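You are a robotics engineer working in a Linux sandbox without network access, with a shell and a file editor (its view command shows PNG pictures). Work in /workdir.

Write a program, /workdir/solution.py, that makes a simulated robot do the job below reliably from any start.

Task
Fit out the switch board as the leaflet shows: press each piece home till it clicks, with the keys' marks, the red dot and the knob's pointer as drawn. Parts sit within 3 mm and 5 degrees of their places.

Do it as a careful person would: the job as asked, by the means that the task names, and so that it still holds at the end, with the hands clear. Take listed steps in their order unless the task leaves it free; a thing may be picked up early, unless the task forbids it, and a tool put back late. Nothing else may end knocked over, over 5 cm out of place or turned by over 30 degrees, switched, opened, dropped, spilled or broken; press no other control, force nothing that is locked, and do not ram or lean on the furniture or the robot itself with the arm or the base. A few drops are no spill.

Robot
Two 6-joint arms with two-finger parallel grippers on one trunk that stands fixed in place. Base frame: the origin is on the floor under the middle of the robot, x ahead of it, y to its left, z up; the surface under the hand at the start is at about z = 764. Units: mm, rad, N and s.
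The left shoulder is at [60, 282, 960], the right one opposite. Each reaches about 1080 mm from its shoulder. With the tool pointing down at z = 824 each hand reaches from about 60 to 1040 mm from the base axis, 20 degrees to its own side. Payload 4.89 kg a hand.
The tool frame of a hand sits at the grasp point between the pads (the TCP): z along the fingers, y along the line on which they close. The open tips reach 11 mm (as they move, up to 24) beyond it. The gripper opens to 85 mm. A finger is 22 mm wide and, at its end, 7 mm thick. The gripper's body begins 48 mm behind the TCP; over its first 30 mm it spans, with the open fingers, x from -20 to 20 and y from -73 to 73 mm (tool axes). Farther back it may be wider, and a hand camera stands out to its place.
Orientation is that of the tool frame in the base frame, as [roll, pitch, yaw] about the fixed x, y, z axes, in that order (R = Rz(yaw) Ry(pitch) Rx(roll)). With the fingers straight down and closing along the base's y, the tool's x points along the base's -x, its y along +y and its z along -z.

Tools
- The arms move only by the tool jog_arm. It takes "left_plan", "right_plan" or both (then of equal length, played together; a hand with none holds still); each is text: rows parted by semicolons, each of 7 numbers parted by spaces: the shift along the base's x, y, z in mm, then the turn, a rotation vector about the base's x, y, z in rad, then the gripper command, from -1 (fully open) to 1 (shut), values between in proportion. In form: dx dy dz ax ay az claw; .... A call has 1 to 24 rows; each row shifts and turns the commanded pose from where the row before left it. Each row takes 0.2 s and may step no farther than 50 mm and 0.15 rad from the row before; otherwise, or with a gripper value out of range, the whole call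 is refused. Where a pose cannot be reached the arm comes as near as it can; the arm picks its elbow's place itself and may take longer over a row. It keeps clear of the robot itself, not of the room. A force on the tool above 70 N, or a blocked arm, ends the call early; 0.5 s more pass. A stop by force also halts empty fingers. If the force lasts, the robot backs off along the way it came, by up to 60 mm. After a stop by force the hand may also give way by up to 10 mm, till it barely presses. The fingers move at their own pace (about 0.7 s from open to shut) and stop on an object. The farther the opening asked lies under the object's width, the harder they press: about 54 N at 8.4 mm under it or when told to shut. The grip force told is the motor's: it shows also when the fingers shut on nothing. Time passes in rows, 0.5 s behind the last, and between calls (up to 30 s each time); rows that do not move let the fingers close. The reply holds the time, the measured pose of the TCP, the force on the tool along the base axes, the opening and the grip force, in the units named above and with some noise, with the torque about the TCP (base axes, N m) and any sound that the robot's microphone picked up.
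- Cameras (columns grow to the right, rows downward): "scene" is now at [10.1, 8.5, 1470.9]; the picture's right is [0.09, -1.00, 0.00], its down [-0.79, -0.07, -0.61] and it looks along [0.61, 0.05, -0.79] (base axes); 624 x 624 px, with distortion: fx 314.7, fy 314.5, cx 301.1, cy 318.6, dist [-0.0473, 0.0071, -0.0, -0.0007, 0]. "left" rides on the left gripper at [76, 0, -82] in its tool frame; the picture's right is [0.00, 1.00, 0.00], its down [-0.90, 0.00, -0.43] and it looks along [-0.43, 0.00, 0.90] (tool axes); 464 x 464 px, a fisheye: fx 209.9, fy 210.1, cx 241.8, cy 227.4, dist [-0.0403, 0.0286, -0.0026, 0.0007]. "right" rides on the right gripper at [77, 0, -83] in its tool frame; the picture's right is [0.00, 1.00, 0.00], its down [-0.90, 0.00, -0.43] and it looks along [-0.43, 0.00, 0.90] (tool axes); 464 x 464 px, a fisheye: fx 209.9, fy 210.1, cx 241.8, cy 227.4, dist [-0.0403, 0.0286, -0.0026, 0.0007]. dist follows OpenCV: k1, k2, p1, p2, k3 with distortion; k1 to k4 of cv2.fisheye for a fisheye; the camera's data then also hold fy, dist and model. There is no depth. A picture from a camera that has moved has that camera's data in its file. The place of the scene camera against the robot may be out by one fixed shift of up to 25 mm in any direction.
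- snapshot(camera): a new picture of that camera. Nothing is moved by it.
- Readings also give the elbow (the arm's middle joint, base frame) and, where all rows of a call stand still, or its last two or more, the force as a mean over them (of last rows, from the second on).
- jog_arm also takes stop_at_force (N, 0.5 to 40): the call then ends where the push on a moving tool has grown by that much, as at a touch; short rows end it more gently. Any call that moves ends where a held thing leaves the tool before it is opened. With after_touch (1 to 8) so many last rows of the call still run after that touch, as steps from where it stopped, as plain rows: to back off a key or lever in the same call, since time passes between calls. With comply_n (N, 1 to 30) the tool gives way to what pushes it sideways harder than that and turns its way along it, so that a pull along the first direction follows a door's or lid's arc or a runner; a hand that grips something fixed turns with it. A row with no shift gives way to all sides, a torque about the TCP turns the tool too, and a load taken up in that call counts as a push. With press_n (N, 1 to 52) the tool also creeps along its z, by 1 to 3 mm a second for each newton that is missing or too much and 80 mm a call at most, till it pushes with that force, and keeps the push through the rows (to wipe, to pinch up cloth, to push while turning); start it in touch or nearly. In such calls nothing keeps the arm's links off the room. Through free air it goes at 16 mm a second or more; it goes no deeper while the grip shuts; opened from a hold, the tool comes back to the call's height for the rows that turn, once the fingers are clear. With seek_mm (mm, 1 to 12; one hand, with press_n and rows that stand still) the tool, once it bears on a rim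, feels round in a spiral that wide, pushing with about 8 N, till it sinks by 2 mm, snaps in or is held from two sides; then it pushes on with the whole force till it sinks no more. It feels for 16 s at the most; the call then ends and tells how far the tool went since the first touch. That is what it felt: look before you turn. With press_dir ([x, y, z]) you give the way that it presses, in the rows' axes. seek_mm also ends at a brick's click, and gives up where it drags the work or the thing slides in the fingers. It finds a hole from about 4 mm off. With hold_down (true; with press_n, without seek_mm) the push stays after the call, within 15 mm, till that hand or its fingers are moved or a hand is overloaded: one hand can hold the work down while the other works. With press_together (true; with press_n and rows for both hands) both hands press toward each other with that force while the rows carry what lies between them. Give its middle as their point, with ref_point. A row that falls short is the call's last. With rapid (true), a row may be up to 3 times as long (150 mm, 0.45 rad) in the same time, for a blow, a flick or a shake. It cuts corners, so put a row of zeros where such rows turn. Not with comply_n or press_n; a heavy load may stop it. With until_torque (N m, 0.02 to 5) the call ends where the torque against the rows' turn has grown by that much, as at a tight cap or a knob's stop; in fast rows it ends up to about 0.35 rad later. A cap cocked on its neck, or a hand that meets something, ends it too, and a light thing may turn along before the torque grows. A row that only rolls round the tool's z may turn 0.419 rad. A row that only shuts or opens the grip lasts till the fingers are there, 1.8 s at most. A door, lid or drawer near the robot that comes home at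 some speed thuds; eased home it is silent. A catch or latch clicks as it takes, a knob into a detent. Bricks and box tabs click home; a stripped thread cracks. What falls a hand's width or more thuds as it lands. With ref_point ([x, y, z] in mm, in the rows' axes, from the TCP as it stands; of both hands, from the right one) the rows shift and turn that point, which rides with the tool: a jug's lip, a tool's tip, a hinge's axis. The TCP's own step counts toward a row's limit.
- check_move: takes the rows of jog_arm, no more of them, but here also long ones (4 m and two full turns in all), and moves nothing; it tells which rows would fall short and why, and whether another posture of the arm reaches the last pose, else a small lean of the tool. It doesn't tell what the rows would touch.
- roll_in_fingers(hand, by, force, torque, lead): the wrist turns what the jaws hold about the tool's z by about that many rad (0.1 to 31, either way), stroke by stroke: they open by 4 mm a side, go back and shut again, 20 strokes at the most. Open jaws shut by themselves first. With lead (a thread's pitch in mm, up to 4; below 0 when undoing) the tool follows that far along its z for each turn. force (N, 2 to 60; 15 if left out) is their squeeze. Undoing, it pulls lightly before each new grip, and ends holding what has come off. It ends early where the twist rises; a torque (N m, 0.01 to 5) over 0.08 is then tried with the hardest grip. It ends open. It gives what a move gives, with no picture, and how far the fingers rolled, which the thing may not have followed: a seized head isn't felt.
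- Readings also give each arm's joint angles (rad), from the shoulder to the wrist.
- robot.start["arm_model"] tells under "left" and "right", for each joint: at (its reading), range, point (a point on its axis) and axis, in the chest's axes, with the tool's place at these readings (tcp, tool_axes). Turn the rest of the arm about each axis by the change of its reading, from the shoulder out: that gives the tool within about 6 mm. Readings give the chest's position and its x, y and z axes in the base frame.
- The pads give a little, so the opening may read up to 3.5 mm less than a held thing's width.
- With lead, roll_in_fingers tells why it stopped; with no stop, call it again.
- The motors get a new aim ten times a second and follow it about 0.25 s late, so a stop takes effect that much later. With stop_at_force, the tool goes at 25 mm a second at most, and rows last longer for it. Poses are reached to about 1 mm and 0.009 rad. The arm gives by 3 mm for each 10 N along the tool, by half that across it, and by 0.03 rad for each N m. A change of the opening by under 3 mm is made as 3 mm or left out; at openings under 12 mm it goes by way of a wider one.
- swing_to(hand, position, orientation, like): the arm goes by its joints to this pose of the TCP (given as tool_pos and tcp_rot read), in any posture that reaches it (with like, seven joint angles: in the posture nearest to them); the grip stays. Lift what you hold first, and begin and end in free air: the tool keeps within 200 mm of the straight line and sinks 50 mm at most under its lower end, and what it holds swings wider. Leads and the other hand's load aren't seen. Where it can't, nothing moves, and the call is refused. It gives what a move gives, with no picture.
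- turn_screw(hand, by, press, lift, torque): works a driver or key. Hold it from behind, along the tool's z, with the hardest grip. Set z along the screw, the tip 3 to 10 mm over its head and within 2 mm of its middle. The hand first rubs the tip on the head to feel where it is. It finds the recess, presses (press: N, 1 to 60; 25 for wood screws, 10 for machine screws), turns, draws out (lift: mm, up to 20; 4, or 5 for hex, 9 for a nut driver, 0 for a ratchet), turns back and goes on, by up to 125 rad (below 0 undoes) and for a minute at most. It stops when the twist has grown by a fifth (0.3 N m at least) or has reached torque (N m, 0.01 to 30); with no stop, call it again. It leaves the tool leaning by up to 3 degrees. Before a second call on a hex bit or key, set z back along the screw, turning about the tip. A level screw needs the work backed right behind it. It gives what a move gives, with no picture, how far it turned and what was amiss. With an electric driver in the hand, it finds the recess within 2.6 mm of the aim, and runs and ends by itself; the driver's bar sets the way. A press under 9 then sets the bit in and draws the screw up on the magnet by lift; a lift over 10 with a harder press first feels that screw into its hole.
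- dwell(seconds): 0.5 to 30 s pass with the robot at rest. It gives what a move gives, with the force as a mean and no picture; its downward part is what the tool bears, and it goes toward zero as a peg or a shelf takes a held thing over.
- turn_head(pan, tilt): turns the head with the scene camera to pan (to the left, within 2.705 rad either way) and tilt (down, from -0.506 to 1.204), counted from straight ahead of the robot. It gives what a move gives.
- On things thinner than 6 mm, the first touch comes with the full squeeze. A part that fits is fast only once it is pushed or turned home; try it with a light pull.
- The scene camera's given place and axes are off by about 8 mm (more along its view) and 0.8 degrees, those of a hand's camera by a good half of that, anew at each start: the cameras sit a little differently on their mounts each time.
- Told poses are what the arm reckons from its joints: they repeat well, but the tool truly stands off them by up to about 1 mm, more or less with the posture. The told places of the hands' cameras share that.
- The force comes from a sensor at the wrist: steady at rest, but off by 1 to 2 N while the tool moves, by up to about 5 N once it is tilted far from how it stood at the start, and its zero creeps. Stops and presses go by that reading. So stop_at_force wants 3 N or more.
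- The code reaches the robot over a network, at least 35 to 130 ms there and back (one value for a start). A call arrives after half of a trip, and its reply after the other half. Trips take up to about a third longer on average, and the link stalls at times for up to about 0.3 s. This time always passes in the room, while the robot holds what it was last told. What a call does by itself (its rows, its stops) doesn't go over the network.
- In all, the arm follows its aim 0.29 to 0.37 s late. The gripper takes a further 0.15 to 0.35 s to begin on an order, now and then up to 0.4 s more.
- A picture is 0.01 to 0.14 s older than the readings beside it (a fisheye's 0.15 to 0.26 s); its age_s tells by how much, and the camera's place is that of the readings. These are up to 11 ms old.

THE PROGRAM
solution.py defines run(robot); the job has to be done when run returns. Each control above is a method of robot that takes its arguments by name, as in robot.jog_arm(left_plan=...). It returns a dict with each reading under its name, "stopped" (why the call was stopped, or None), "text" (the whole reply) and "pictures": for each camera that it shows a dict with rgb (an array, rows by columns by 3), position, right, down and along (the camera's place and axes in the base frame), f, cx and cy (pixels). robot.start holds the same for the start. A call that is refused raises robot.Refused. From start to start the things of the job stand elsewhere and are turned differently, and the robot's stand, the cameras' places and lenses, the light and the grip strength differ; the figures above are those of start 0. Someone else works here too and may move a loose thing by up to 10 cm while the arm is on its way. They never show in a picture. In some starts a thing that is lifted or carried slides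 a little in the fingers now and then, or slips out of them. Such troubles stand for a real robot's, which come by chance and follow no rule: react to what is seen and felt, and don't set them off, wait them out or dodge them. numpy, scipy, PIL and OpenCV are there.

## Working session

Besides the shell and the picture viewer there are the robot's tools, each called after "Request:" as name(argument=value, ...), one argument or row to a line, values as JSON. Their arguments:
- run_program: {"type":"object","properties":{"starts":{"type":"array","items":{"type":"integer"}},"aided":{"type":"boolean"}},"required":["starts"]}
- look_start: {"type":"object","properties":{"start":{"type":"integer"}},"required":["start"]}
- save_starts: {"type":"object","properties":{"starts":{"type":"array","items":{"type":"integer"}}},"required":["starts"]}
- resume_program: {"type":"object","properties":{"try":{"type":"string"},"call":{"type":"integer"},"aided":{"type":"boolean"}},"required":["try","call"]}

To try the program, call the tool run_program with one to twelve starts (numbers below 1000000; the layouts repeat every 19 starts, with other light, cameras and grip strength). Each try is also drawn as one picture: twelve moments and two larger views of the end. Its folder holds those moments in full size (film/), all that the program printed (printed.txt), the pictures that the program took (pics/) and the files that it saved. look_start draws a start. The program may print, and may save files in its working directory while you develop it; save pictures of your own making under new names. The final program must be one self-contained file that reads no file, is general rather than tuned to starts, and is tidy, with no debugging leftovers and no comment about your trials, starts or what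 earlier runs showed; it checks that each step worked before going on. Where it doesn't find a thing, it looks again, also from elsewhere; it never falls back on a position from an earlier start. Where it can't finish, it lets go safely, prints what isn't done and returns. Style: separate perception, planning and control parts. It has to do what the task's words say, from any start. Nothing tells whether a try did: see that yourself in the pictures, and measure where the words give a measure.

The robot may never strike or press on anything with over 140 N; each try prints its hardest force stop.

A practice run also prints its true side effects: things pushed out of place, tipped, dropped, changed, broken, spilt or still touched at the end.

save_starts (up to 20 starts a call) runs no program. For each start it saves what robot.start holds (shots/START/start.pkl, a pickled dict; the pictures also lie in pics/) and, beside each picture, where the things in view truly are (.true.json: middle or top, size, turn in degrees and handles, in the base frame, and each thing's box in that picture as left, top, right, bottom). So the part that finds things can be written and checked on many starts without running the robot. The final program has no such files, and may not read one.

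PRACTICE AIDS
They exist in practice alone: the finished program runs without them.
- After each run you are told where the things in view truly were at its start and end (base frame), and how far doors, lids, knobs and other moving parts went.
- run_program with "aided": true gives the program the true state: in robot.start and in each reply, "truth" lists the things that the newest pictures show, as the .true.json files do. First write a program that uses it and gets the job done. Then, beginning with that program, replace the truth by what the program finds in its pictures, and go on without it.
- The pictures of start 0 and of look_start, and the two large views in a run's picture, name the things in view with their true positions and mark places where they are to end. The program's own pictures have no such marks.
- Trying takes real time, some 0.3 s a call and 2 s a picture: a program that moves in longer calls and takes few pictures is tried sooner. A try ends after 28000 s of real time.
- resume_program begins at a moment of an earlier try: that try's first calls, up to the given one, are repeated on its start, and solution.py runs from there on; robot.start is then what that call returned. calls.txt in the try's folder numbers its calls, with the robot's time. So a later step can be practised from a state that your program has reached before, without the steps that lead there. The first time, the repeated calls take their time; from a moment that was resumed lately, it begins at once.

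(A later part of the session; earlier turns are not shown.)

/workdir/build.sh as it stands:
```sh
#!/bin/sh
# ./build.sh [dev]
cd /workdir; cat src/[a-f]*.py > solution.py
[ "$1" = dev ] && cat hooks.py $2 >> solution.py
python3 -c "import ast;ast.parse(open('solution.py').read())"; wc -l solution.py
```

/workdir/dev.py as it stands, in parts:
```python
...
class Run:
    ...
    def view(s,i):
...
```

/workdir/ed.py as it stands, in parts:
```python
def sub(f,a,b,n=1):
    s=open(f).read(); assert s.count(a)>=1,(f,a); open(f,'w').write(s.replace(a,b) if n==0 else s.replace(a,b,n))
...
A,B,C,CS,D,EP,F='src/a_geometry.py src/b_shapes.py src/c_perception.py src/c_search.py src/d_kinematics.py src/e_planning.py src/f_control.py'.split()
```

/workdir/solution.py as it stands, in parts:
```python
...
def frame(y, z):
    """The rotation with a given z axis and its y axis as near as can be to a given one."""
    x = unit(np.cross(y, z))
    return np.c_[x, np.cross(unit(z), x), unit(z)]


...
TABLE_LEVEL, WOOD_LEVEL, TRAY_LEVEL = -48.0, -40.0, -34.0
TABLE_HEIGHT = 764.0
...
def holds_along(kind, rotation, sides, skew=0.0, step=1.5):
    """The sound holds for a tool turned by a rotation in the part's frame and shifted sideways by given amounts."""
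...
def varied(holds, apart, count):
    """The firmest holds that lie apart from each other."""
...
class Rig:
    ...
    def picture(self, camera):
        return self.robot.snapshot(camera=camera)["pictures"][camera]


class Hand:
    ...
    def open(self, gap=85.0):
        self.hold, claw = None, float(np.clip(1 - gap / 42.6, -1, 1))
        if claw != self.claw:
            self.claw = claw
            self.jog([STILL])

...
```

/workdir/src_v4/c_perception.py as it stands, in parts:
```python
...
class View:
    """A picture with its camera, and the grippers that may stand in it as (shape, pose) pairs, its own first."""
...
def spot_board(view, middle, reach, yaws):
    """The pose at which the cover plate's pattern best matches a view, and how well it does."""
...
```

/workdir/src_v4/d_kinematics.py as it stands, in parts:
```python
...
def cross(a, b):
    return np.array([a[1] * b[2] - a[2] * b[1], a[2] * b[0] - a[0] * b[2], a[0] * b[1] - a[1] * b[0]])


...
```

```bash
cd /workdir && ./build.sh && awk 'length>120 {print FILENAME": "FNR": "length}' solution.py; python3 -m pyflakes solution.py 2>&1 | head; python3 - <<'E'
import ast,re,collections
s=open('solution.py').read(); t=ast.parse(s)
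names=set()
for n in ast.walk(t):
    if isinstance(n,(ast.FunctionDef,ast.ClassDef)): names.add(n.name)
    if isinstance(n,ast.Assign):
        for x in n.targets:
            for y in ast.walk(x):
                if isinstance(y,ast.Name): names.add(y.id)
                if isinstance(y,ast.Attribute): names.add(y.attr)
    if isinstance(n,(ast.Import,ast.ImportFrom)):
        for a in n.names: names.add((a.asname or a.name).split('.')[0])
c=collections.Counter(re.findall(r'\w+',s))
print([n for n in names if c[n]<2])
E
grep -n -i -E "truth|open\(|print|debug|trial|start [0-9]|pickle" solution.py | head -30; sed -n 1,140p solution.py
```

```text
2393 solution.py
solution.py: 595: 121
solution.py: 1444: 122
solution.py: 1478: 121
solution.py: 1952: 121
solution.py: 2240: 122
python3.13: No module named pyflakes
['run']
776:    """The leaflet's pose behind the board: the stretch of its plane that is printed on and has a border at each end."""
782:    printed = ndimage.uniform_filter1d(np.minimum(np.abs(np.diff(tone, axis=0)), 0.06).mean(0), 2 * half)
785:    score = printed + 0.01 * (np.roll(border, half) - np.roll(border, -half))
1135:    trials = [pin_down(kind, where, views, others) for score, kind, where in guesses[:7] if score > 0.7 * guesses[0][0]]
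1136:    trials += [pin_down(s.kind, s.where, views, others, WIDE[2:]) for s in bench.loose
1138:    trials = distinct(sorted((s for s in trials if not sunk_in_box(s, board)), key=lambda s: -s.merit))[:5]
1139:    trials = [levelled(settle_turn(s, views, others), views, others, board) for s in trials
1140:              if s.fill > 0.3 and s.merit > 0.6 * trials[0].merit]
1141:    return max(trials, key=lambda s: s.merit, default=None)
1191:    trials = [(expected, FINE), (shifted(expected, -4 * Z), WIDE[1:])]
1192:    trials += itertools.product((expected, guess), (WIDE[1:], COARSE[2:] + FINE))
1193:    best = max((pin_down(kind, start, views, others, stages, along_pads, True) for start, stages in trials),
1880:    def open(self, gap=85.0):
1933:        hand.open()
2069:        hand.open()
2163:            hand.open(move.opening)
2189:            hand.open(max(opening, hand.gap + 6))
2209:            taker.open(move.opening)
2215:                taker.open(move.opening)
2217:                giver.open(giver.gap + 12)
2233:        hand.open(hand.gap + 14)
2290:                hand.open(hand.gap + 7)
2292:                hand.open()
2393:            print(f"Not done: the {seat.kind.name} at {seat.position[:2]} on the plate, as {trouble}.")
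"""Fit out the switch board as its leaflet shows.

The file has five parts: geometry, the shapes of the things, perception,
planning and control.  Lengths are in mm, angles in rad, forces in N.  A pose
is a 4 x 4 matrix in the robot's base frame unless its name says otherwise.
"""
import itertools
from contextlib import suppress
from dataclasses import dataclass
from functools import cached_property, lru_cache

import cv2
import numpy as np
from scipy import ndimage
from scipy.optimize import least_squares
from scipy.spatial import ConvexHull
from scipy.spatial.transform import Rotation

# =============================================================================
# Geometry
# =============================================================================

X, Y, Z = np.eye(3)


def unit(v):
    v = np.asarray(v, float)
    return v / np.maximum(np.linalg.norm(v, axis=-1, keepdims=True), 1e-12)


def turn(vector):
    """The rotation matrix of a rotation vector."""
    return cv2.Rodrigues(np.asarray(vector, float))[0]


def turn_vector(matrix):
    return Rotation.from_matrix(matrix).as_rotvec()


def pose(rotation=None, position=(0, 0, 0)):
    out = np.eye(4)
    if rotation is not None:
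        out[:3, :3] = rotation
    out[:3, 3] = position
    return out


def inverse(p):
    return pose(p[:3, :3].T, -p[:3, :3].T @ p[:3, 3])


def apply(p, points):
    return np.asarray(points, float) @ p[:3, :3].T + p[:3, 3]


def shifted(p, shift):
    return pose(p[:3, :3], p[:3, 3] + shift)


def nudged(p, step):
    """A pose shifted by step[:3] and turned about its own origin by step[3:]."""
    return pose(turn(step[3:]) @ p[:3, :3], p[:3, 3] + step[:3])


def offset_between(a, b):
    """The step that nudges pose a onto pose b."""
    return np.r_[b[:3, 3] - a[:3, 3], turn_vector(b[:3, :3] @ a[:3, :3].T)]


def distance_between(a, b):
    """How far two poses lie apart, and the angle between them."""
    step = offset_between(a, b)
    return np.linalg.norm(step[:3]), np.linalg.norm(step[3:])


def frame(y, z):
    """The rotation with a given z axis and its y axis as near as can be to a given one."""
    x = unit(np.cross(y, z))
    return np.c_[x, np.cross(unit(z), x), unit(z)]


def wrap(angle):
    return (angle + np.pi) % (2 * np.pi) - np.pi


def angle_between(a, b):
    return float(np.arccos(np.clip(unit(a) @ unit(b), -1, 1)))


def levelling(direction, onto=Z):
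    """The shortest rotation that brings a direction onto another."""
    axis = np.cross(unit(direction), onto)
    if np.linalg.norm(axis) < 1e-6:
        axis = np.cross(onto, X if abs(onto[0]) < 0.9 else Y)
    return turn(unit(axis) * angle_between(direction, onto))


def triangle_points(a, b, c, spacing):
    """Evenly spread points on a triangle."""
    area = np.linalg.norm(np.cross(b - a, c - a)) / 2
    count = max(1, int(round(area / spacing ** 2)))
    k = np.arange(count)
    s, t = np.sqrt((k + 0.5) / count), (k * 0.618034 + 0.5) % 1
    return a + s[:, None] * ((b - a) * (1 - t[:, None]) + (c - a) * t[:, None]), area / count


class Solid:
    """The convex hull of some points, rounded off by a radius, in one colour."""

    def __init__(self, points, colour, radius=0.0):
        self.points = np.asarray(points, float)
        self.colour, self.radius = colour, radius
        self.hull = ConvexHull(self.points)
        self.planes = np.unique(self.hull.equations.round(5) + 0.0, axis=0)
        self.planes[:, 3] -= radius
        self.rim = None

    def edge_samples(self, spacing):
        """Rows of point, direction and the normals of the two faces that meet there."""
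        hull, rows = self.hull, []
        for a, neighbours in enumerate(hull.neighbors):
            for corner, b in enumerate(neighbours):
                na, nb = hull.equations[a, :3], hull.equations[b, :3]
                if a < b and na @ nb < 0.99995:
                    p, q = self.points[np.delete(hull.simplices[a], corner)]
                    length = np.linalg.norm(q - p)
                    count = max(1, int(round(length / spacing))) if length > 0.5 else 0
                    rows += [[p + (k + 0.5) / count * (q - p), (q - p) / length, na, nb] for k in range(count)]
        return np.array(rows)

    def surface_samples(self, spacing):
        """Points on the faces, their normals and the area that each stands for."""
        points, normals, areas = [], [], []
        for simplex, plane in zip(self.hull.simplices, self.hull.equations):
            spread, area = triangle_points(*self.points[simplex], spacing)
            points.append(spread + self.radius * plane[:3])
            normals.append(np.tile(plane[:3], (len(spread), 1)))
            areas.append(np.full(len(spread), area))
        return np.vstack(points), np.vstack(normals), np.concatenate(areas)
```

```bash
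cd /workdir && for n in 595 1444 1478 1952 2240; do sed -n "$((n-1)),$((n+1))p" solution.py; echo ---; done; cat src/e_planning.py
```

```text
            view.paint(expected[solid.colour], solid, part.where, 1)
    ground = np.max([chance * cv2.dilate(area, np.ones((7, 7), np.uint8)) for chance, area in zip(chances, expected)], 0)
    chances = chances[:WOOD] + 1.5
---
        for sign in (-1, 1):
            holds += varied(holds_along(kind, frame(closing, sign * np.cross(Z, closing)), np.arange(-24, 25, 3.0)), 7, 4)
    return either_way(holds)
---
    def insertion(self, arm, hold, short=0.0, near=None):
        """The best way to bring a held part home, or to so many mm short of it; turns near a given one are preferred."""
        return min(self.insertions(arm, hold, short), default=None,
---
            view = View(self.rig.picture("scene"))
            board, match = spot_board(view, (700, 0, TABLE_HEIGHT - TABLE_LEVEL), 300, np.radians(np.arange(-30, 31, 2)))
            if match > 0.45:
---
    def line_up(self, hand):
        """Hold the part above its seat and see how it sits; gives the tool's pose with the part home, if there is one."""
        move = self.planner.insertion(hand.arm, hand.hold, 6.0, hand.tool)
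---


# ----- room ------------------------------------------------------------------

def clearance(points, bodies, enough=12.0):
    """The least distance from some points to some (shape, pose) pairs, up to a distance that is enough."""
    least = enough
    for shape, where in bodies:
        local = apply(inverse(where), points)
        near = local[((local > shape.corners.min(0) - enough) & (local < shape.corners.max(0) + enough)).all(1)]
        if len(near):
            least = min(least, -shape.depth_inside(near.astype(np.float32)).max())
    return least


def hand_clearance(tool, gap, bodies):
    return clearance(apply(tool, hand_points(whole(gap))), bodies)


def backed(tool, distance):
    """A tool pose drawn back along its fingers."""
    return shifted(tool, -distance * tool[:3, 2])


def drawn_back(tool, level):
    """A tool pose drawn back along its fingers till the hand is above a level."""
    lowest = apply(tool, hand_points(30))[:, 2].min()
    return backed(tool, max(level - lowest, 0) / max(-tool[2, 2], 0.5))


# ----- holds -----------------------------------------------------------------

PAD = 11.0          # half the width of a finger
MOST_LEAN = 0.33    # of the tool against a part that it presses home
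HALF_TURN = pose(turn(np.pi * Z))


@dataclass(eq=False)
class Hold:
    """A way in which the jaws hold a part."""
    kind: Kind
    grip: np.ndarray          # the tool's pose in the part's frame
    width: float
    firmness: float = 1.0     # 0 to 1
    skew: float = 0.0         # the angle between the pads and the faces that they meet

    @property
    def flipped(self):
        return Hold(self.kind, self.grip @ HALF_TURN, self.width, self.firmness, self.skew)

    def closed(self, grip, width):
        """The hold that comes about when the jaws shut at a pose: they square the part and centre it."""
        closing, centre = grip[:3, 1], self.kind.shape.centre
        square = max((X, -X, Y, -Y, Z, -Z), key=lambda axis: axis @ closing)
        if self.kind.round and not square[2]:
            square = unit(closing * (1, 1, 0))
        rotation = levelling(closing, square)
        place = centre + rotation @ (grip[:3, 3] - centre)
        place -= square * (square @ (place - self.grip[2, 3] * Z))
        return Hold(self.kind, pose(rotation @ grip[:3, :3], place), width, self.firmness)

    @property
    def lean(self):
        """How far the tool leans when the part stands upright."""
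        return angle_between(self.grip[:3, 2], -Z)


def span_under_pads(points, sides, tips, margin=0.0):
    """How far points, in the tool's axes, reach toward each pad, for pads at each side shift and tip depth."""
    under = (np.abs(points[:, 0] - sides[:, None]) < PAD + margin) & (points[:, 2] < tips[:, None] + margin)
    return np.where(under, points[:, 1], 99).min(1), np.where(under, points[:, 1], -99).max(1)


def holds_along(kind, rotation, sides, skew=0.0, step=1.5):
    """The sound holds for a tool turned by a rotation in the part's frame and shifted sideways by given amounts."""
    shape = kind.shape
    skin = ((shape.skin - shape.centre) @ rotation).astype(np.float32)
    first, last = skin[:, 2].min(), skin[:, 2].max()
    sides, tips = np.array(list(itertools.product(sides, np.arange(first + 4, min(last + 2, first + 44), step)))).T
    spans, wider = span_under_pads(skin, sides, tips), span_under_pads(skin, sides, tips, 2.0)
    widths = spans[1] - spans[0]
    firmness = 1.0 * ((widths > 8) & (widths < 70) & (wider[1] - spans[1] < 1) & (spans[0] - wider[0] < 1))
    points, normals, areas, owner = shape.surface
    areas = areas * (shape.colours[owner] != MINT)     # a ball turns between flat pads
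    points, normals, middles = (points - shape.centre) @ rotation, normals @ rotation, []
    for sign, reach in zip((-1, 1), spans):
        facing = sign * normals[:, 1] > 0.85
        across, out, deep = points[facing].T
        under = (np.abs(across - sides[:, None]) < PAD - 1) & (deep < tips[:, None] - 0.5)
        touch = under * areas[facing] * np.exp(-np.abs(out - reach[:, None]) / (0.5 + 6 * skew)) + 1e-9
        area = touch.sum(1) + 1e-9
        middle = np.array([touch @ across, touch @ deep]) / area
        overlap = tips - middle[1] + 1.7 * np.sqrt(np.maximum(touch @ deep ** 2 / area - middle[1] ** 2, 0))
        firmness *= np.sqrt(np.sqrt(np.minimum(area / 180, 1)) * np.clip(overlap / 11, 0, 1)
                            * np.clip(1 - 0.03 * np.abs(middle[0] - sides), 0, 1))
        middles.append(middle)
    firmness *= np.clip(1 - 3 * np.linalg.norm(middles[1] - middles[0], axis=0) / np.maximum(widths, 1), 0, 1)
    return [Hold(kind, pose(rotation, shape.centre + rotation @ (sides[i], (spans[0][i] + spans[1][i]) / 2,
                                                                 tips[i] - finger_reach(widths[i]))),
                 float(widths[i]), float(firmness[i]), skew)
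            for i in np.argsort(-firmness, kind="stable") if firmness[i] > 0.15]


def tip_corners(hold):
    """The corners of the finger tips in the part's frame."""
    return apply(hold.grip, [(x, y * (hold.width / 2 + 8), finger_reach(hold.width))
                             for x in (-PAD, PAD) for y in (-1, 1)])


def varied(holds, apart, count):
    """The firmest holds that lie apart from each other."""
    chosen = []
    for hold in holds:
        if len(chosen) < count and all(np.linalg.norm(hold.grip[:3, 3] - c.grip[:3, 3]) > apart for c in chosen):
            chosen.append(hold)
    return chosen


def either_way(holds):
    """Each hold with the camera on the one side and on the other, the firmest first."""
    return [turned for hold in sorted(holds, key=lambda h: -h.firmness) for turned in (hold, hold.flipped)]


def closing_axes(kind):
    return [turn(k * np.pi / 6 * Z) @ X for k in range(6)] if kind.round else [X, Y]


@lru_cache(maxsize=None)
def top_holds(kind):
    """The holds from straight above with which a part can be pressed home."""
    holds = []
    for closing in closing_axes(kind):
        high = [h for h in holds_along(kind, frame(closing, -Z), [0.0], step=0.5) if tip_corners(h)[:, 2].min() > 2.1]
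        holds += varied(high, 1.4, 8)
    return either_way(holds)


@lru_cache(maxsize=None)
def side_holds(kind):
    """The holds from a side, through which a part that is held from below can be turned over."""
    holds = []
    for closing in closing_axes(kind)[::3 if kind.round else 1]:
        for sign in (-1, 1):
            holds += varied(holds_along(kind, frame(closing, sign * np.cross(Z, closing)), np.arange(-24, 25, 3.0)), 7, 4)
    return either_way(holds)


# ----- from the table to the seat --------------------------------------------

@dataclass
class Move:
    """A planned step: the arm, the hold that it takes, its tool's pose, its opening before, and the cost."""
    arm: Kinematics
    hold: Hold
    tool: np.ndarray
    opening: float
    cost: float
    giver_tool: np.ndarray = None


def tightness(room):
    """The cost of having only so much room."""
    return 0.15 * max(0.0, 4.5 - room) ** 1.5


class Planner:
    """Finds the steps that bring a part into one seat."""

    def __init__(self, bench, arms, seat, spurned=()):
        self.bench, self.arms, self.seat = bench, arms, seat
        self.spurned = spurned      # tool poses at which a pick has failed
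        self.known = {}

    def other(self, arm):
        return self.arms[1] if arm is self.arms[0] else self.arms[0]

    def insertion(self, arm, hold, short=0.0, near=None):
        """The best way to bring a held part home, or to so many mm short of it; turns near a given one are preferred."""
        return min(self.insertions(arm, hold, short), default=None,
                   key=lambda move: move.cost + (0 if near is None else 0.1 * distance_between(move.tool, near)[1]))

    def next_move(self, arm, hold):
        """What follows on a hold: the insertion if it is upright, else a hand-over; None if that cannot be done."""
        if (arm, hold) not in self.known:
            upright = hold.lean < MOST_LEAN
            self.known[arm, hold] = self.insertion(arm, hold) if upright else self.hand_over(arm, hold)
        return self.known[arm, hold]

    def insertions(self, arm, hold, short):
        if hold.lean > MOST_LEAN or hold.skew > 0.06:
            return
        home, turns = self.bench.seat_pose(self.seat), hold.kind.symmetry or 12
        for k in range(turns):
            tool = home @ pose(turn(2 * np.pi * k / turns * Z)) @ hold.grip
            joints = [arm.joints_for(shifted(tool, height * Z)) for height in (0, 75)]
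            if all(j is not None for j in joints):
                end = shifted(tool, short * Z)
                beside = hand_clearance(shifted(end, 3 * Z), hold.width + 6, self.bench.parts())
                if min(beside, hand_clearance(end, hold.width, self.bench.obstacles())) > 0.8:
                    yield Move(arm, hold, tool, hold.width + 6, 2.5 * hold.lean + tightness(beside)
                               + 0.02 * abs(joints[0][5]) - 0.8 * np.log(hold.firmness))

    def meeting(self, giver, held, taken):
        """A pose of the part in front of the board at which one arm has one hold and the other arm the other."""
        taker = self.other(giver)
        first, second = held.grip[:3, 2], taken.grip[:3, 2]
        leftward = (second - first) * (1 if giver is self.arms[0] else -1)
        upright = frame(leftward, -first - second).T
        spot = apply(self.bench.board, (-240, 0, 0))
        for lift, yaw, pitch in itertools.product((0, 40), (0, 0.35, -0.35), (0, -0.25)):
            rotation = turn(yaw * Z) @ turn(pitch * Y) @ upright
            centre = np.array([spot[0], 0.4 * spot[1], self.bench.safe_level + 10 + lift])
            where = pose(rotation, centre - rotation @ held.kind.shape.centre)
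            tools = [(arm, backed(where @ hold.grip, back)) for arm, hold in ((giver, held), (taker, taken))
                     for back in (0, 60)]
            if all(arm.joints_for(tool, 0.25) is not None and tool[2, 2] < -0.42 for arm, tool in tools):
                return where
        return None

    def hand_over(self, giver, held, preferred=None):
        """The cheapest way for the other arm to take a part so that it can go on to its seat."""
        taker, best = self.other(giver), None
        from_below = held.lean > 2.2
        for hold in side_holds(held.kind) if from_below else top_holds(held.kind):
            if not 0.95 < angle_between(held.grip[:3, 2], hold.grip[:3, 2]) < 2.15:
                continue
            if best is not None and 1 + from_below - 0.8 * np.log(hold.firmness) > best.cost:
                break
            room = self.room_between(held, hold)
            if room < 1.8:
                continue
            onward = self.next_move(taker, hold)
            where = onward and self.meeting(giver, held, hold)
            if where is not None:
                facing = -hold.grip[:3, 0] @ held.grip[:3, 2]
                cost = 1 + onward.cost + tightness(room) + 0.15 * (1 - facing) - from_below * np.log(hold.firmness)
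                if preferred is not None and distance_between(hold.grip, preferred.hold.grip)[1] > 0.1:
                    cost += 0.5
                if best is None or cost < best.cost:
                    best = Move(taker, hold, where @ hold.grip, hold.width + 12, cost, where @ held.grip)
        return best

    @staticmethod
    def room_between(held, taken):
        """How near two hands come as one closes on a part and the other lets go of it."""
        room = 12.0
        for given_gap, taken_gap, back in ((0, 12, 0), (10, 0, 0), (0, 12, 25)):
            giver = [(hand_shape(whole(held.width + given_gap)), held.grip), (WRIST, held.grip)]
            room = min(room, hand_clearance(backed(taken.grip, back), taken.width + taken_gap, giver))
            if room < 1.8:
                break
        return room

    def tool_turns(self, where, kind, endwise):
        """Rotations of the tool with which to reach down for a part, each with its skew."""
        rotation = where[:3, :3]
        closings = [rotation @ axis for axis in ([Z] if endwise else closing_axes(kind))]
        if kind.round and not endwise and abs(rotation[2, 2]) < 0.97:
            closings = [unit(np.cross(Z, rotation[:, 2]))] + (closings if abs(rotation[2, 2]) > 0.7 else [])
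        outward = unit((where[:3, 3] - apply(self.bench.board, (-700, 0, 0))) * (1, 1, 0))
        turns = []
        for closing in (c for c in closings if abs(c[2]) < 0.62):
            square = frame(closing, -Z + closing * closing[2])
            approaches = [axis * -np.sign(axis[2]) for axis in rotation.T if abs(axis @ closing) < 0.01]
            approaches += [turn(angle * closing) @ square[:, 2] for angle in (0, 0.25, -0.25, 0.5, -0.5)]
            approaches += [unit(lean * outward - Z) for lean in (0, 0.15, 0.3)]
            for approach in approaches:
                candidate, skew = frame(closing, approach), abs(np.arcsin(approach @ closing))
                if approach[2] < -0.78 and skew < 0.5 and all(
                        np.linalg.norm(candidate - known) > 0.08 for known, _ in turns):
                    turns.append((candidate, skew))
        return turns

    def pick_holds(self, sighting, endwise):
        """Holds on a loose part's sides, or on its top and foot, that keep the tips off what it lies on."""
        where, kind, holds = sighting.where, sighting.kind, []
        for rotation, skew in self.tool_turns(where, kind, endwise):
            found = holds_along(kind, where[:3, :3].T @ rotation, np.arange(-27, 28, 1.5), skew)
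            if found:
                corners = apply(inverse(self.bench.board) @ where, np.vstack([tip_corners(h) for h in found]))
                free = -GROUND.depth_inside(corners).reshape(-1, 4).max(1)
                holds += varied([h for h, room in zip(found, free) if room > 2.5], 3.5, 14)
        if where[2, 2] > 0.75:
            holds += top_holds(kind)[::2]
        return holds

    def pick(self, sighting, preferred=None):
        """The way to take up a loose part: by its sides if there is room for that, else by its top and foot."""
        return (self.cheapest_pick(sighting, self.pick_holds(sighting, False), preferred)
                or self.cheapest_pick(sighting, self.pick_holds(sighting, True), preferred))

    def cheapest_pick(self, sighting, holds, preferred):
        """The best of some holds, counting the steps that follow; a preferred move's arm and turn get a discount."""
        options, handed_over = [], 1 - 0.8 * np.log(top_holds(sighting.kind)[0].firmness)
        for hold in holds:
            direct = 2.5 * hold.lean - 0.8 * np.log(hold.firmness) if hold.lean < MOST_LEAN else np.inf
            ahead = min(direct, handed_over + (hold.lean > 2.2))
            for turned, arm in itertools.product((hold, hold.flipped), self.arms):
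                tool = sighting.where @ turned.grip
                cost = (0.8 * angle_between(tool[:3, 2], -Z) + 4 * hold.skew - 0.8 * np.log(hold.firmness)
                        + 0.0005 * np.linalg.norm(tool[:3, 3] - arm.points[0]))
                cost += sum(np.all(distance_between(tool, other) < np.array([8, 0.3])) for other in self.spurned)
                if preferred is not None:
                    cost += 0.25 * (arm is not preferred.arm) + 0.25 * (distance_between(tool, preferred.tool)[1] > 0.5)
                options.append((ahead, Move(arm, turned, tool, 0, cost)))
        best, bodies, tried = None, self.bench.obstacles(sighting), 0
        for ahead, move in sorted(options, key=lambda option: option[0] + option[1].cost):
            if best is not None and move.cost + ahead + 0.1 + 0.01 * tried > best.cost:
                break
            if self.fits_around(move, sighting, bodies) and (best is None or move.cost + ahead < best.cost):
                tried += 1 + 5 * (move.hold.lean > 2.2)
                onward = self.next_move(move.arm, move.hold)
                move.cost += 4.0 if onward is None else onward.cost
                if best is None or move.cost < best.cost:
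                    best = move
        return best

    def fits_around(self, move, sighting, bodies):
        """Whether a pick is in reach and has room; sets its opening and adds the cost of a tight fit."""
        tool, width = move.tool, move.hold.width
        lifted = drawn_back(shifted(tool, 20 * Z), self.bench.safe_level + 25)
        if move.arm.joints_for(tool) is None or move.arm.joints_for(lifted) is None:
            return False
        if hand_clearance(tool, width, bodies) < 1.5:
            return False
        costs = {}
        for spare in (14, 10, 6):
            room = min(hand_clearance(backed(tool, back), width + spare, bodies + [sighting.body]) for back in (0, 25))
            if room > 1.5:
                costs[spare] = tightness(room) + 0.02 * (14 - spare)
            if room > 3:
                break
        if not costs:
            return False
        spare = min(costs, key=costs.get)
        move.opening = width + spare
        move.cost += costs[spare] + 2.0 * (hand_clearance(tool, move.opening, [(SIDELINES, self.bench.board)]) < 0)
        return True


def way_out(bench, arms, sighting):
    """For a part that is hemmed in: an arm, the pose of its shut finger tips on the part, the shift that frees it."""
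    skin = apply(sighting.where, sighting.kind.shape.skin)
    top = skin[skin[:, 2] > skin[:, 2].max() - 2].mean(0)
    walls = [(BOX, bench.board), (LEAFLET, bench.leaflet)] + bench.parts(sighting)

    def room(way):
        return sum(clearance(skin + far * way + 3 * Z, walls, far / 2) for far in (12, 25, 40)) - 2 * way[0]

    ways = sorted((turn(k * np.pi / 6 * Z) @ X for k in range(12)), key=room, reverse=True)
    for way, lean, yaw, arm in itertools.product(ways[:4], (0.1, 0.3), np.arange(4) * np.pi / 2, arms):
        tool = backed(pose(frame(turn(yaw * Z) @ way, -Z - lean * way), top), finger_reach(0))
        ends = [shifted(tool, shift) for shift in (-4 * Z, 40 * way - 4 * Z, 90 * Z)]
        if all(arm.joints_for(end) is not None and hand_clearance(end, 0, bench.obstacles(sighting)) > 1.5
               for end in ends):
            return arm, tool, 40 * way
    return None


def resting_place(bench, arm, hold):
    """The tool's pose with which a held part comes to lie on a free bit of the table in front of the board."""
    shape, fingers = hold.kind.shape, hold.grip[:3, 2]
    down = max(np.r_[np.eye(3), -np.eye(3)], key=lambda d: d @ fingers)
    flat = levelling(down + max(angle_between(down, fingers) / 0.45 - 1, 0) * fingers, -Z)
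    flat = turn(signed_angle(flat @ hold.grip[:3, 0], -X, Z) * Z) @ flat
    side = np.sign(arm.points[0][1])
    for y, x, yaw in itertools.product((60, 130, -10, 200, -80), (-225, -280), (0, 1.5, -1.5)):
        rotation = turn(yaw * Z) @ flat
        spot = apply(bench.board, (x, side * y, TABLE_LEVEL))
        where = pose(rotation, spot - (rotation @ shape.centre) * (1, 1, 0) - (shape.corners @ rotation[2]).min() * Z)
        if all(np.linalg.norm((s.centre - spot)[:2]) > 80 for s in bench.loose) and \
                arm.joints_for(where @ hold.grip) is not None:
            return where @ hold.grip
    return None


# ----- places to look from ---------------------------------------------------

def calibration_poses(board, distance, sign):
    """Tool poses from which the camera sees the plate at a distance, turned and leaning in several ways."""
    turns = [turn(lean) @ turn(yaw * Z) @ DOWN for yaw, lean in (
        (0, 0 * Y), (1.3, -0.15 * Y), (-1.3, -0.15 * Y), (0, -0.55 * Y), (0, -0.55 * sign * X))]
    return [pose(t, board[:3, 3] - t @ (distance * unit((-0.15, 0, 1)) + CAMERA_IN_TOOL)) for t in turns]


def viewpoints(bench, arm, tool, spot, phase):
    """Two reachable tool poses beside a given one, from which the camera sees a spot from different sides."""
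    around = [shifted(tool, 55 * turn((phase + k * np.pi / 3) * Z) @ X) for k in range(6)] + [tool]
    eyes = [(t, apply(t, CAMERA_IN_TOOL)) for t in around if arm.joints_for(t) is not None
            and hand_clearance(t, 85, bench.obstacles()) > 10 and apply(inverse(t), spot)[0] > -20]
    board = inverse(bench.board)
    eyes = [(t, eye) for t, eye in eyes if not BOX.hides(apply(board, [spot]), apply(board, eye))[0]] or eyes
    pairs = list(itertools.combinations(eyes, 2))
    if not pairs:
        return [tool]
    best = max(pairs, key=lambda pair: np.linalg.norm(pair[0][1] - pair[1][1])
               - 0.4 * sum(np.linalg.norm((eye - spot)[:2]) for _, eye in pair))
    return [t for t, _ in best]


def lookout(bench, arm, body, tools, gap):
    """A tool pose from which a camera best sees a part from the side while the other hand goes through some poses."""
    shape, where = body
    spot, local = apply(where, shape.centre), inverse(tools[0])
    bodies = bench.obstacles() + [(part, tool) for tool in tools for part in (hand_shape(85), WRIST)]
    options = []
    for azimuth, elevation, distance in itertools.product(np.radians(np.arange(70, 171, 20)), (0.5, 0.7), (160, 195)):
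        out = turn(np.sign(arm.points[0][1]) * azimuth * Z) @ X
        eye = spot + distance * (np.cos(elevation) * out + np.sin(elevation) * Z)
        edges = apply(where, shape.visible_edges(apply(inverse(where), eye))[0])
        share = 1 - hand_shape(whole(gap)).hides(apply(local, edges), apply(local, eye)).mean()
        apart = min(angle_between(eye - spot, apply(tools[0], CAMERA_IN_TOOL) - spot), 1.0)
        for side in (1, -1):
            rotation = frame(side * out, -np.cos(0.55) * Z - np.sin(0.55) * out)
            options.append((share * apart * 160 / distance - 0.3 * elevation - 0.1 * (1 + rotation[0, 0]),
                            pose(rotation, eye - rotation @ CAMERA_IN_TOOL)))
    for _, tool in sorted(options, key=lambda option: -option[0]):
        if arm.joints_for(tool, 0.25) is not None and clearance(apply(tool, hand_points(0)), bodies, 20) > 18:
            return tool
    return None


def overview(bench, arm, place):
    """A tool pose that has the camera look down from a place in the board's frame, or from as near as can be."""
    eye = apply(bench.board, place)
    for back, lean in itertools.product((0, 35, 70, 105, 140), (0, 0.15, 0.3, 0.45)):
        rotation = turn(-lean * Y) @ DOWN
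        tool = pose(rotation, eye - (back + 60 * lean) * X - rotation @ CAMERA_IN_TOOL)
        tool = drawn_back(tool, bench.safe_level + 10)
        if arm.joints_for(tool) is not None and hand_clearance(tool, 85, bench.obstacles()) > 10:
            return tool
    return None
```

```bash
cd /workdir && python3 - <<'E'
from ed import *
sub(C,'''    ground = np.max([chance * cv2.dilate(area, np.ones((7, 7), np.uint8)) for chance, area in zip(chances, expected)], 0)
''','''    ground = (chances * [cv2.dilate(area, np.ones((7, 7), np.uint8)) for area in expected]).max(0)
''')
sub(EP,'''            holds += varied(holds_along(kind, frame(closing, sign * np.cross(Z, closing)), np.arange(-24, 25, 3.0)), 7, 4)
''','''            rotation = frame(closing, sign * np.cross(Z, closing))
            holds += varied(holds_along(kind, rotation, np.arange(-24, 25, 3.0)), 7, 4)
''')
sub(EP,'''The best way to bring a held part home, or to so many mm short of it; turns near a given one are preferred.''','''The best way to bring a held part home, or so many mm short of it; turns near a given one are preferred.''')
sub(F,'''            view = View(self.rig.picture("scene"))
            board, match = spot_board(view, (700, 0, TABLE_HEIGHT - TABLE_LEVEL), 300, np.radians(np.arange(-30, 31, 2)))
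''','''            view, yaws = View(self.rig.picture("scene")), np.radians(np.arange(-30, 31, 2))
            board, match = spot_board(view, (700, 0, TABLE_HEIGHT - TABLE_LEVEL), 300, yaws)
''')
sub(F,'''Hold the part above its seat and see how it sits; gives the tool's pose with the part home, if there is one.''','''Hold the part above its seat and see how it sits; gives the tool's pose with the part home, if any.''')
E
./build.sh && awk 'length>120 {print FILENAME": "FNR": "length}' solution.py; python3 - <<'E'
from dev import *
r=Run('017_start76'); v=r.view(30); print(v.evidence.shape, v.evidence.dtype, float(v.evidence.astype(float).sum()))
exec(open('src_v4/c_perception.py').read()); r=Run('017_start76'); v=r.view(30); print(float(v.evidence.astype(float).sum()))
E
cat src/d_kinematics.py; cp solution.py final_v1.py
```

```text
2394 solution.py
(10, 464, 464) float16 -2633107.052087784
-2633107.052087784


# =============================================================================
# Planning
# =============================================================================

DOWN = np.diag([-1.0, 1.0, -1.0])


def signed_angle(a, b, axis):
    a, b = a - axis * (a @ axis), b - axis * (b @ axis)
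    return np.arctan2(axis @ cross(a, b), a @ b)


def cross(a, b):
    return np.array([a[1] * b[2] - a[2] * b[1], a[2] * b[0] - a[0] * b[2], a[0] * b[1] - a[1] * b[0]])


class Kinematics:
    """One six-joint arm, kept in the posture family that it starts in."""

    def __init__(self, start, side):
        model = start["arm_model"][side]
        chest = pose(np.array(start["chest axes"]).T, start["chest position"])
        real = [i for i, axis in enumerate(model["axis"]) if np.linalg.norm(axis) > 0.5]
        self.rest = np.array(model["at"])[real]
        self.limits = np.array(model["range"])[real]
        self.points = apply(chest, np.array(model["point"])[real])
        self.axes = unit(np.array(model["axis"])[real] @ chest[:3, :3].T)
        axes = Rotation.from_matrix(np.array(model["tool_axes"]).T).as_matrix()
        self.tool = chest @ pose(axes, model["tcp"])
        self.hand_length = (self.tool[:3, 3] - self.points[4]) @ self.tool[:3, 2]
        self.wrist = self.tool[:3, 3] - self.hand_length * self.tool[:3, 2]

    def links(self, joints):
        """How each link has moved from rest."""
        moves = [np.eye(4)]
        for point, axis, angle in zip(self.points, self.axes, joints - self.rest):
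            rotation = turn(axis * angle)
            moves.append(moves[-1] @ pose(rotation, point - rotation @ point))
        return moves[1:]

    def forward(self, joints):
        return self.links(joints)[-1] @ self.tool

    def joints_for(self, tool, margin=0.15):
        """The joint angles for a tool pose, or None if it is out of easy reach."""
        points, axes, across = self.points, self.axes, self.axes[1]
        wrist = tool[:3, 3] - self.hand_length * tool[:3, 2] - points[0]
        rest = self.wrist - points[0]
        offset, radius = rest @ across, np.hypot(*wrist[:2])
        if radius < abs(offset) + 150:
            return None
        ahead = unit((rest - offset * across) * (1, 1, 0))
        pan = signed_angle(np.sqrt(radius ** 2 - offset ** 2) * ahead + offset * across, wrist, axes[0])
        back = turn(-pan * axes[0])
        wrist, hand = back @ wrist + points[0], back @ tool[:3, :3]
        if abs(hand[:, 2] @ across) > 0.95:
            return None
        fifth = unit(cross(hand[:, 2], across)) * np.sign(axes[4] @ cross(self.tool[:3, 2], across))
        flat = np.eye(3) - np.outer(across, across)
        goal = flat @ (wrist - fifth * ((self.wrist - points[3]) @ axes[4]) - points[1])
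        upper, fore = flat @ (points[2] - points[1]), flat @ (points[3] - points[2])
        bend = (goal @ goal - upper @ upper - fore @ fore) / (2 * np.sqrt((upper @ upper) * (fore @ fore)))
        if not -1 < bend < np.cos(2 * margin):
            return None
        rest_bend = signed_angle(upper, fore, across)
        elbow = np.sign(rest_bend) * np.arccos(bend) - rest_bend
        shoulder = signed_angle(upper + turn(elbow * across) @ fore, goal, across)
        pitch = signed_angle(axes[4], fifth, across)
        hand = turn(-pitch * across) @ hand
        swing = signed_angle(self.tool[:3, 2], hand[:, 2], axes[4])
        roll = signed_angle(self.tool[:3, 0], turn(-swing * axes[4]) @ hand[:, 0], axes[5])
        joints = self.rest + (pan, shoulder, elbow * np.sign(axes[2] @ across),
                              (pitch - shoulder - elbow) * np.sign(axes[3] @ across), swing, roll)
        middle = self.limits.mean(1)
        joints = middle + wrap(joints - middle)
        if np.any(np.abs(joints - middle) > np.ptp(self.limits, axis=1) / 2 - margin):
            return None
        return joints

    def path(self, start, goal):
        """Tool poses along a straight line, turning the way that the joints allow."""
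        first, last = self.joints_for(start, 0.0), self.joints_for(goal, 0.0)
        length = np.linalg.norm(goal[:3, 3] - start[:3, 3])
        if first is None or last is None:
            steps = offset_between(start, goal)
            return [nudged(start, steps * t) for t in np.linspace(0, 1, 41)]
        count = 2 + int(length / 8 + np.abs(last - first).max() / 0.03)
        path = []
        for t in np.linspace(0, 1, count):
            by_joints = self.forward(first + t * (last - first))
            path.append(pose(by_joints[:3, :3], start[:3, 3] + t * (goal[:3, 3] - start[:3, 3])))
        return [start] + path[1:-1] + [goal]
```

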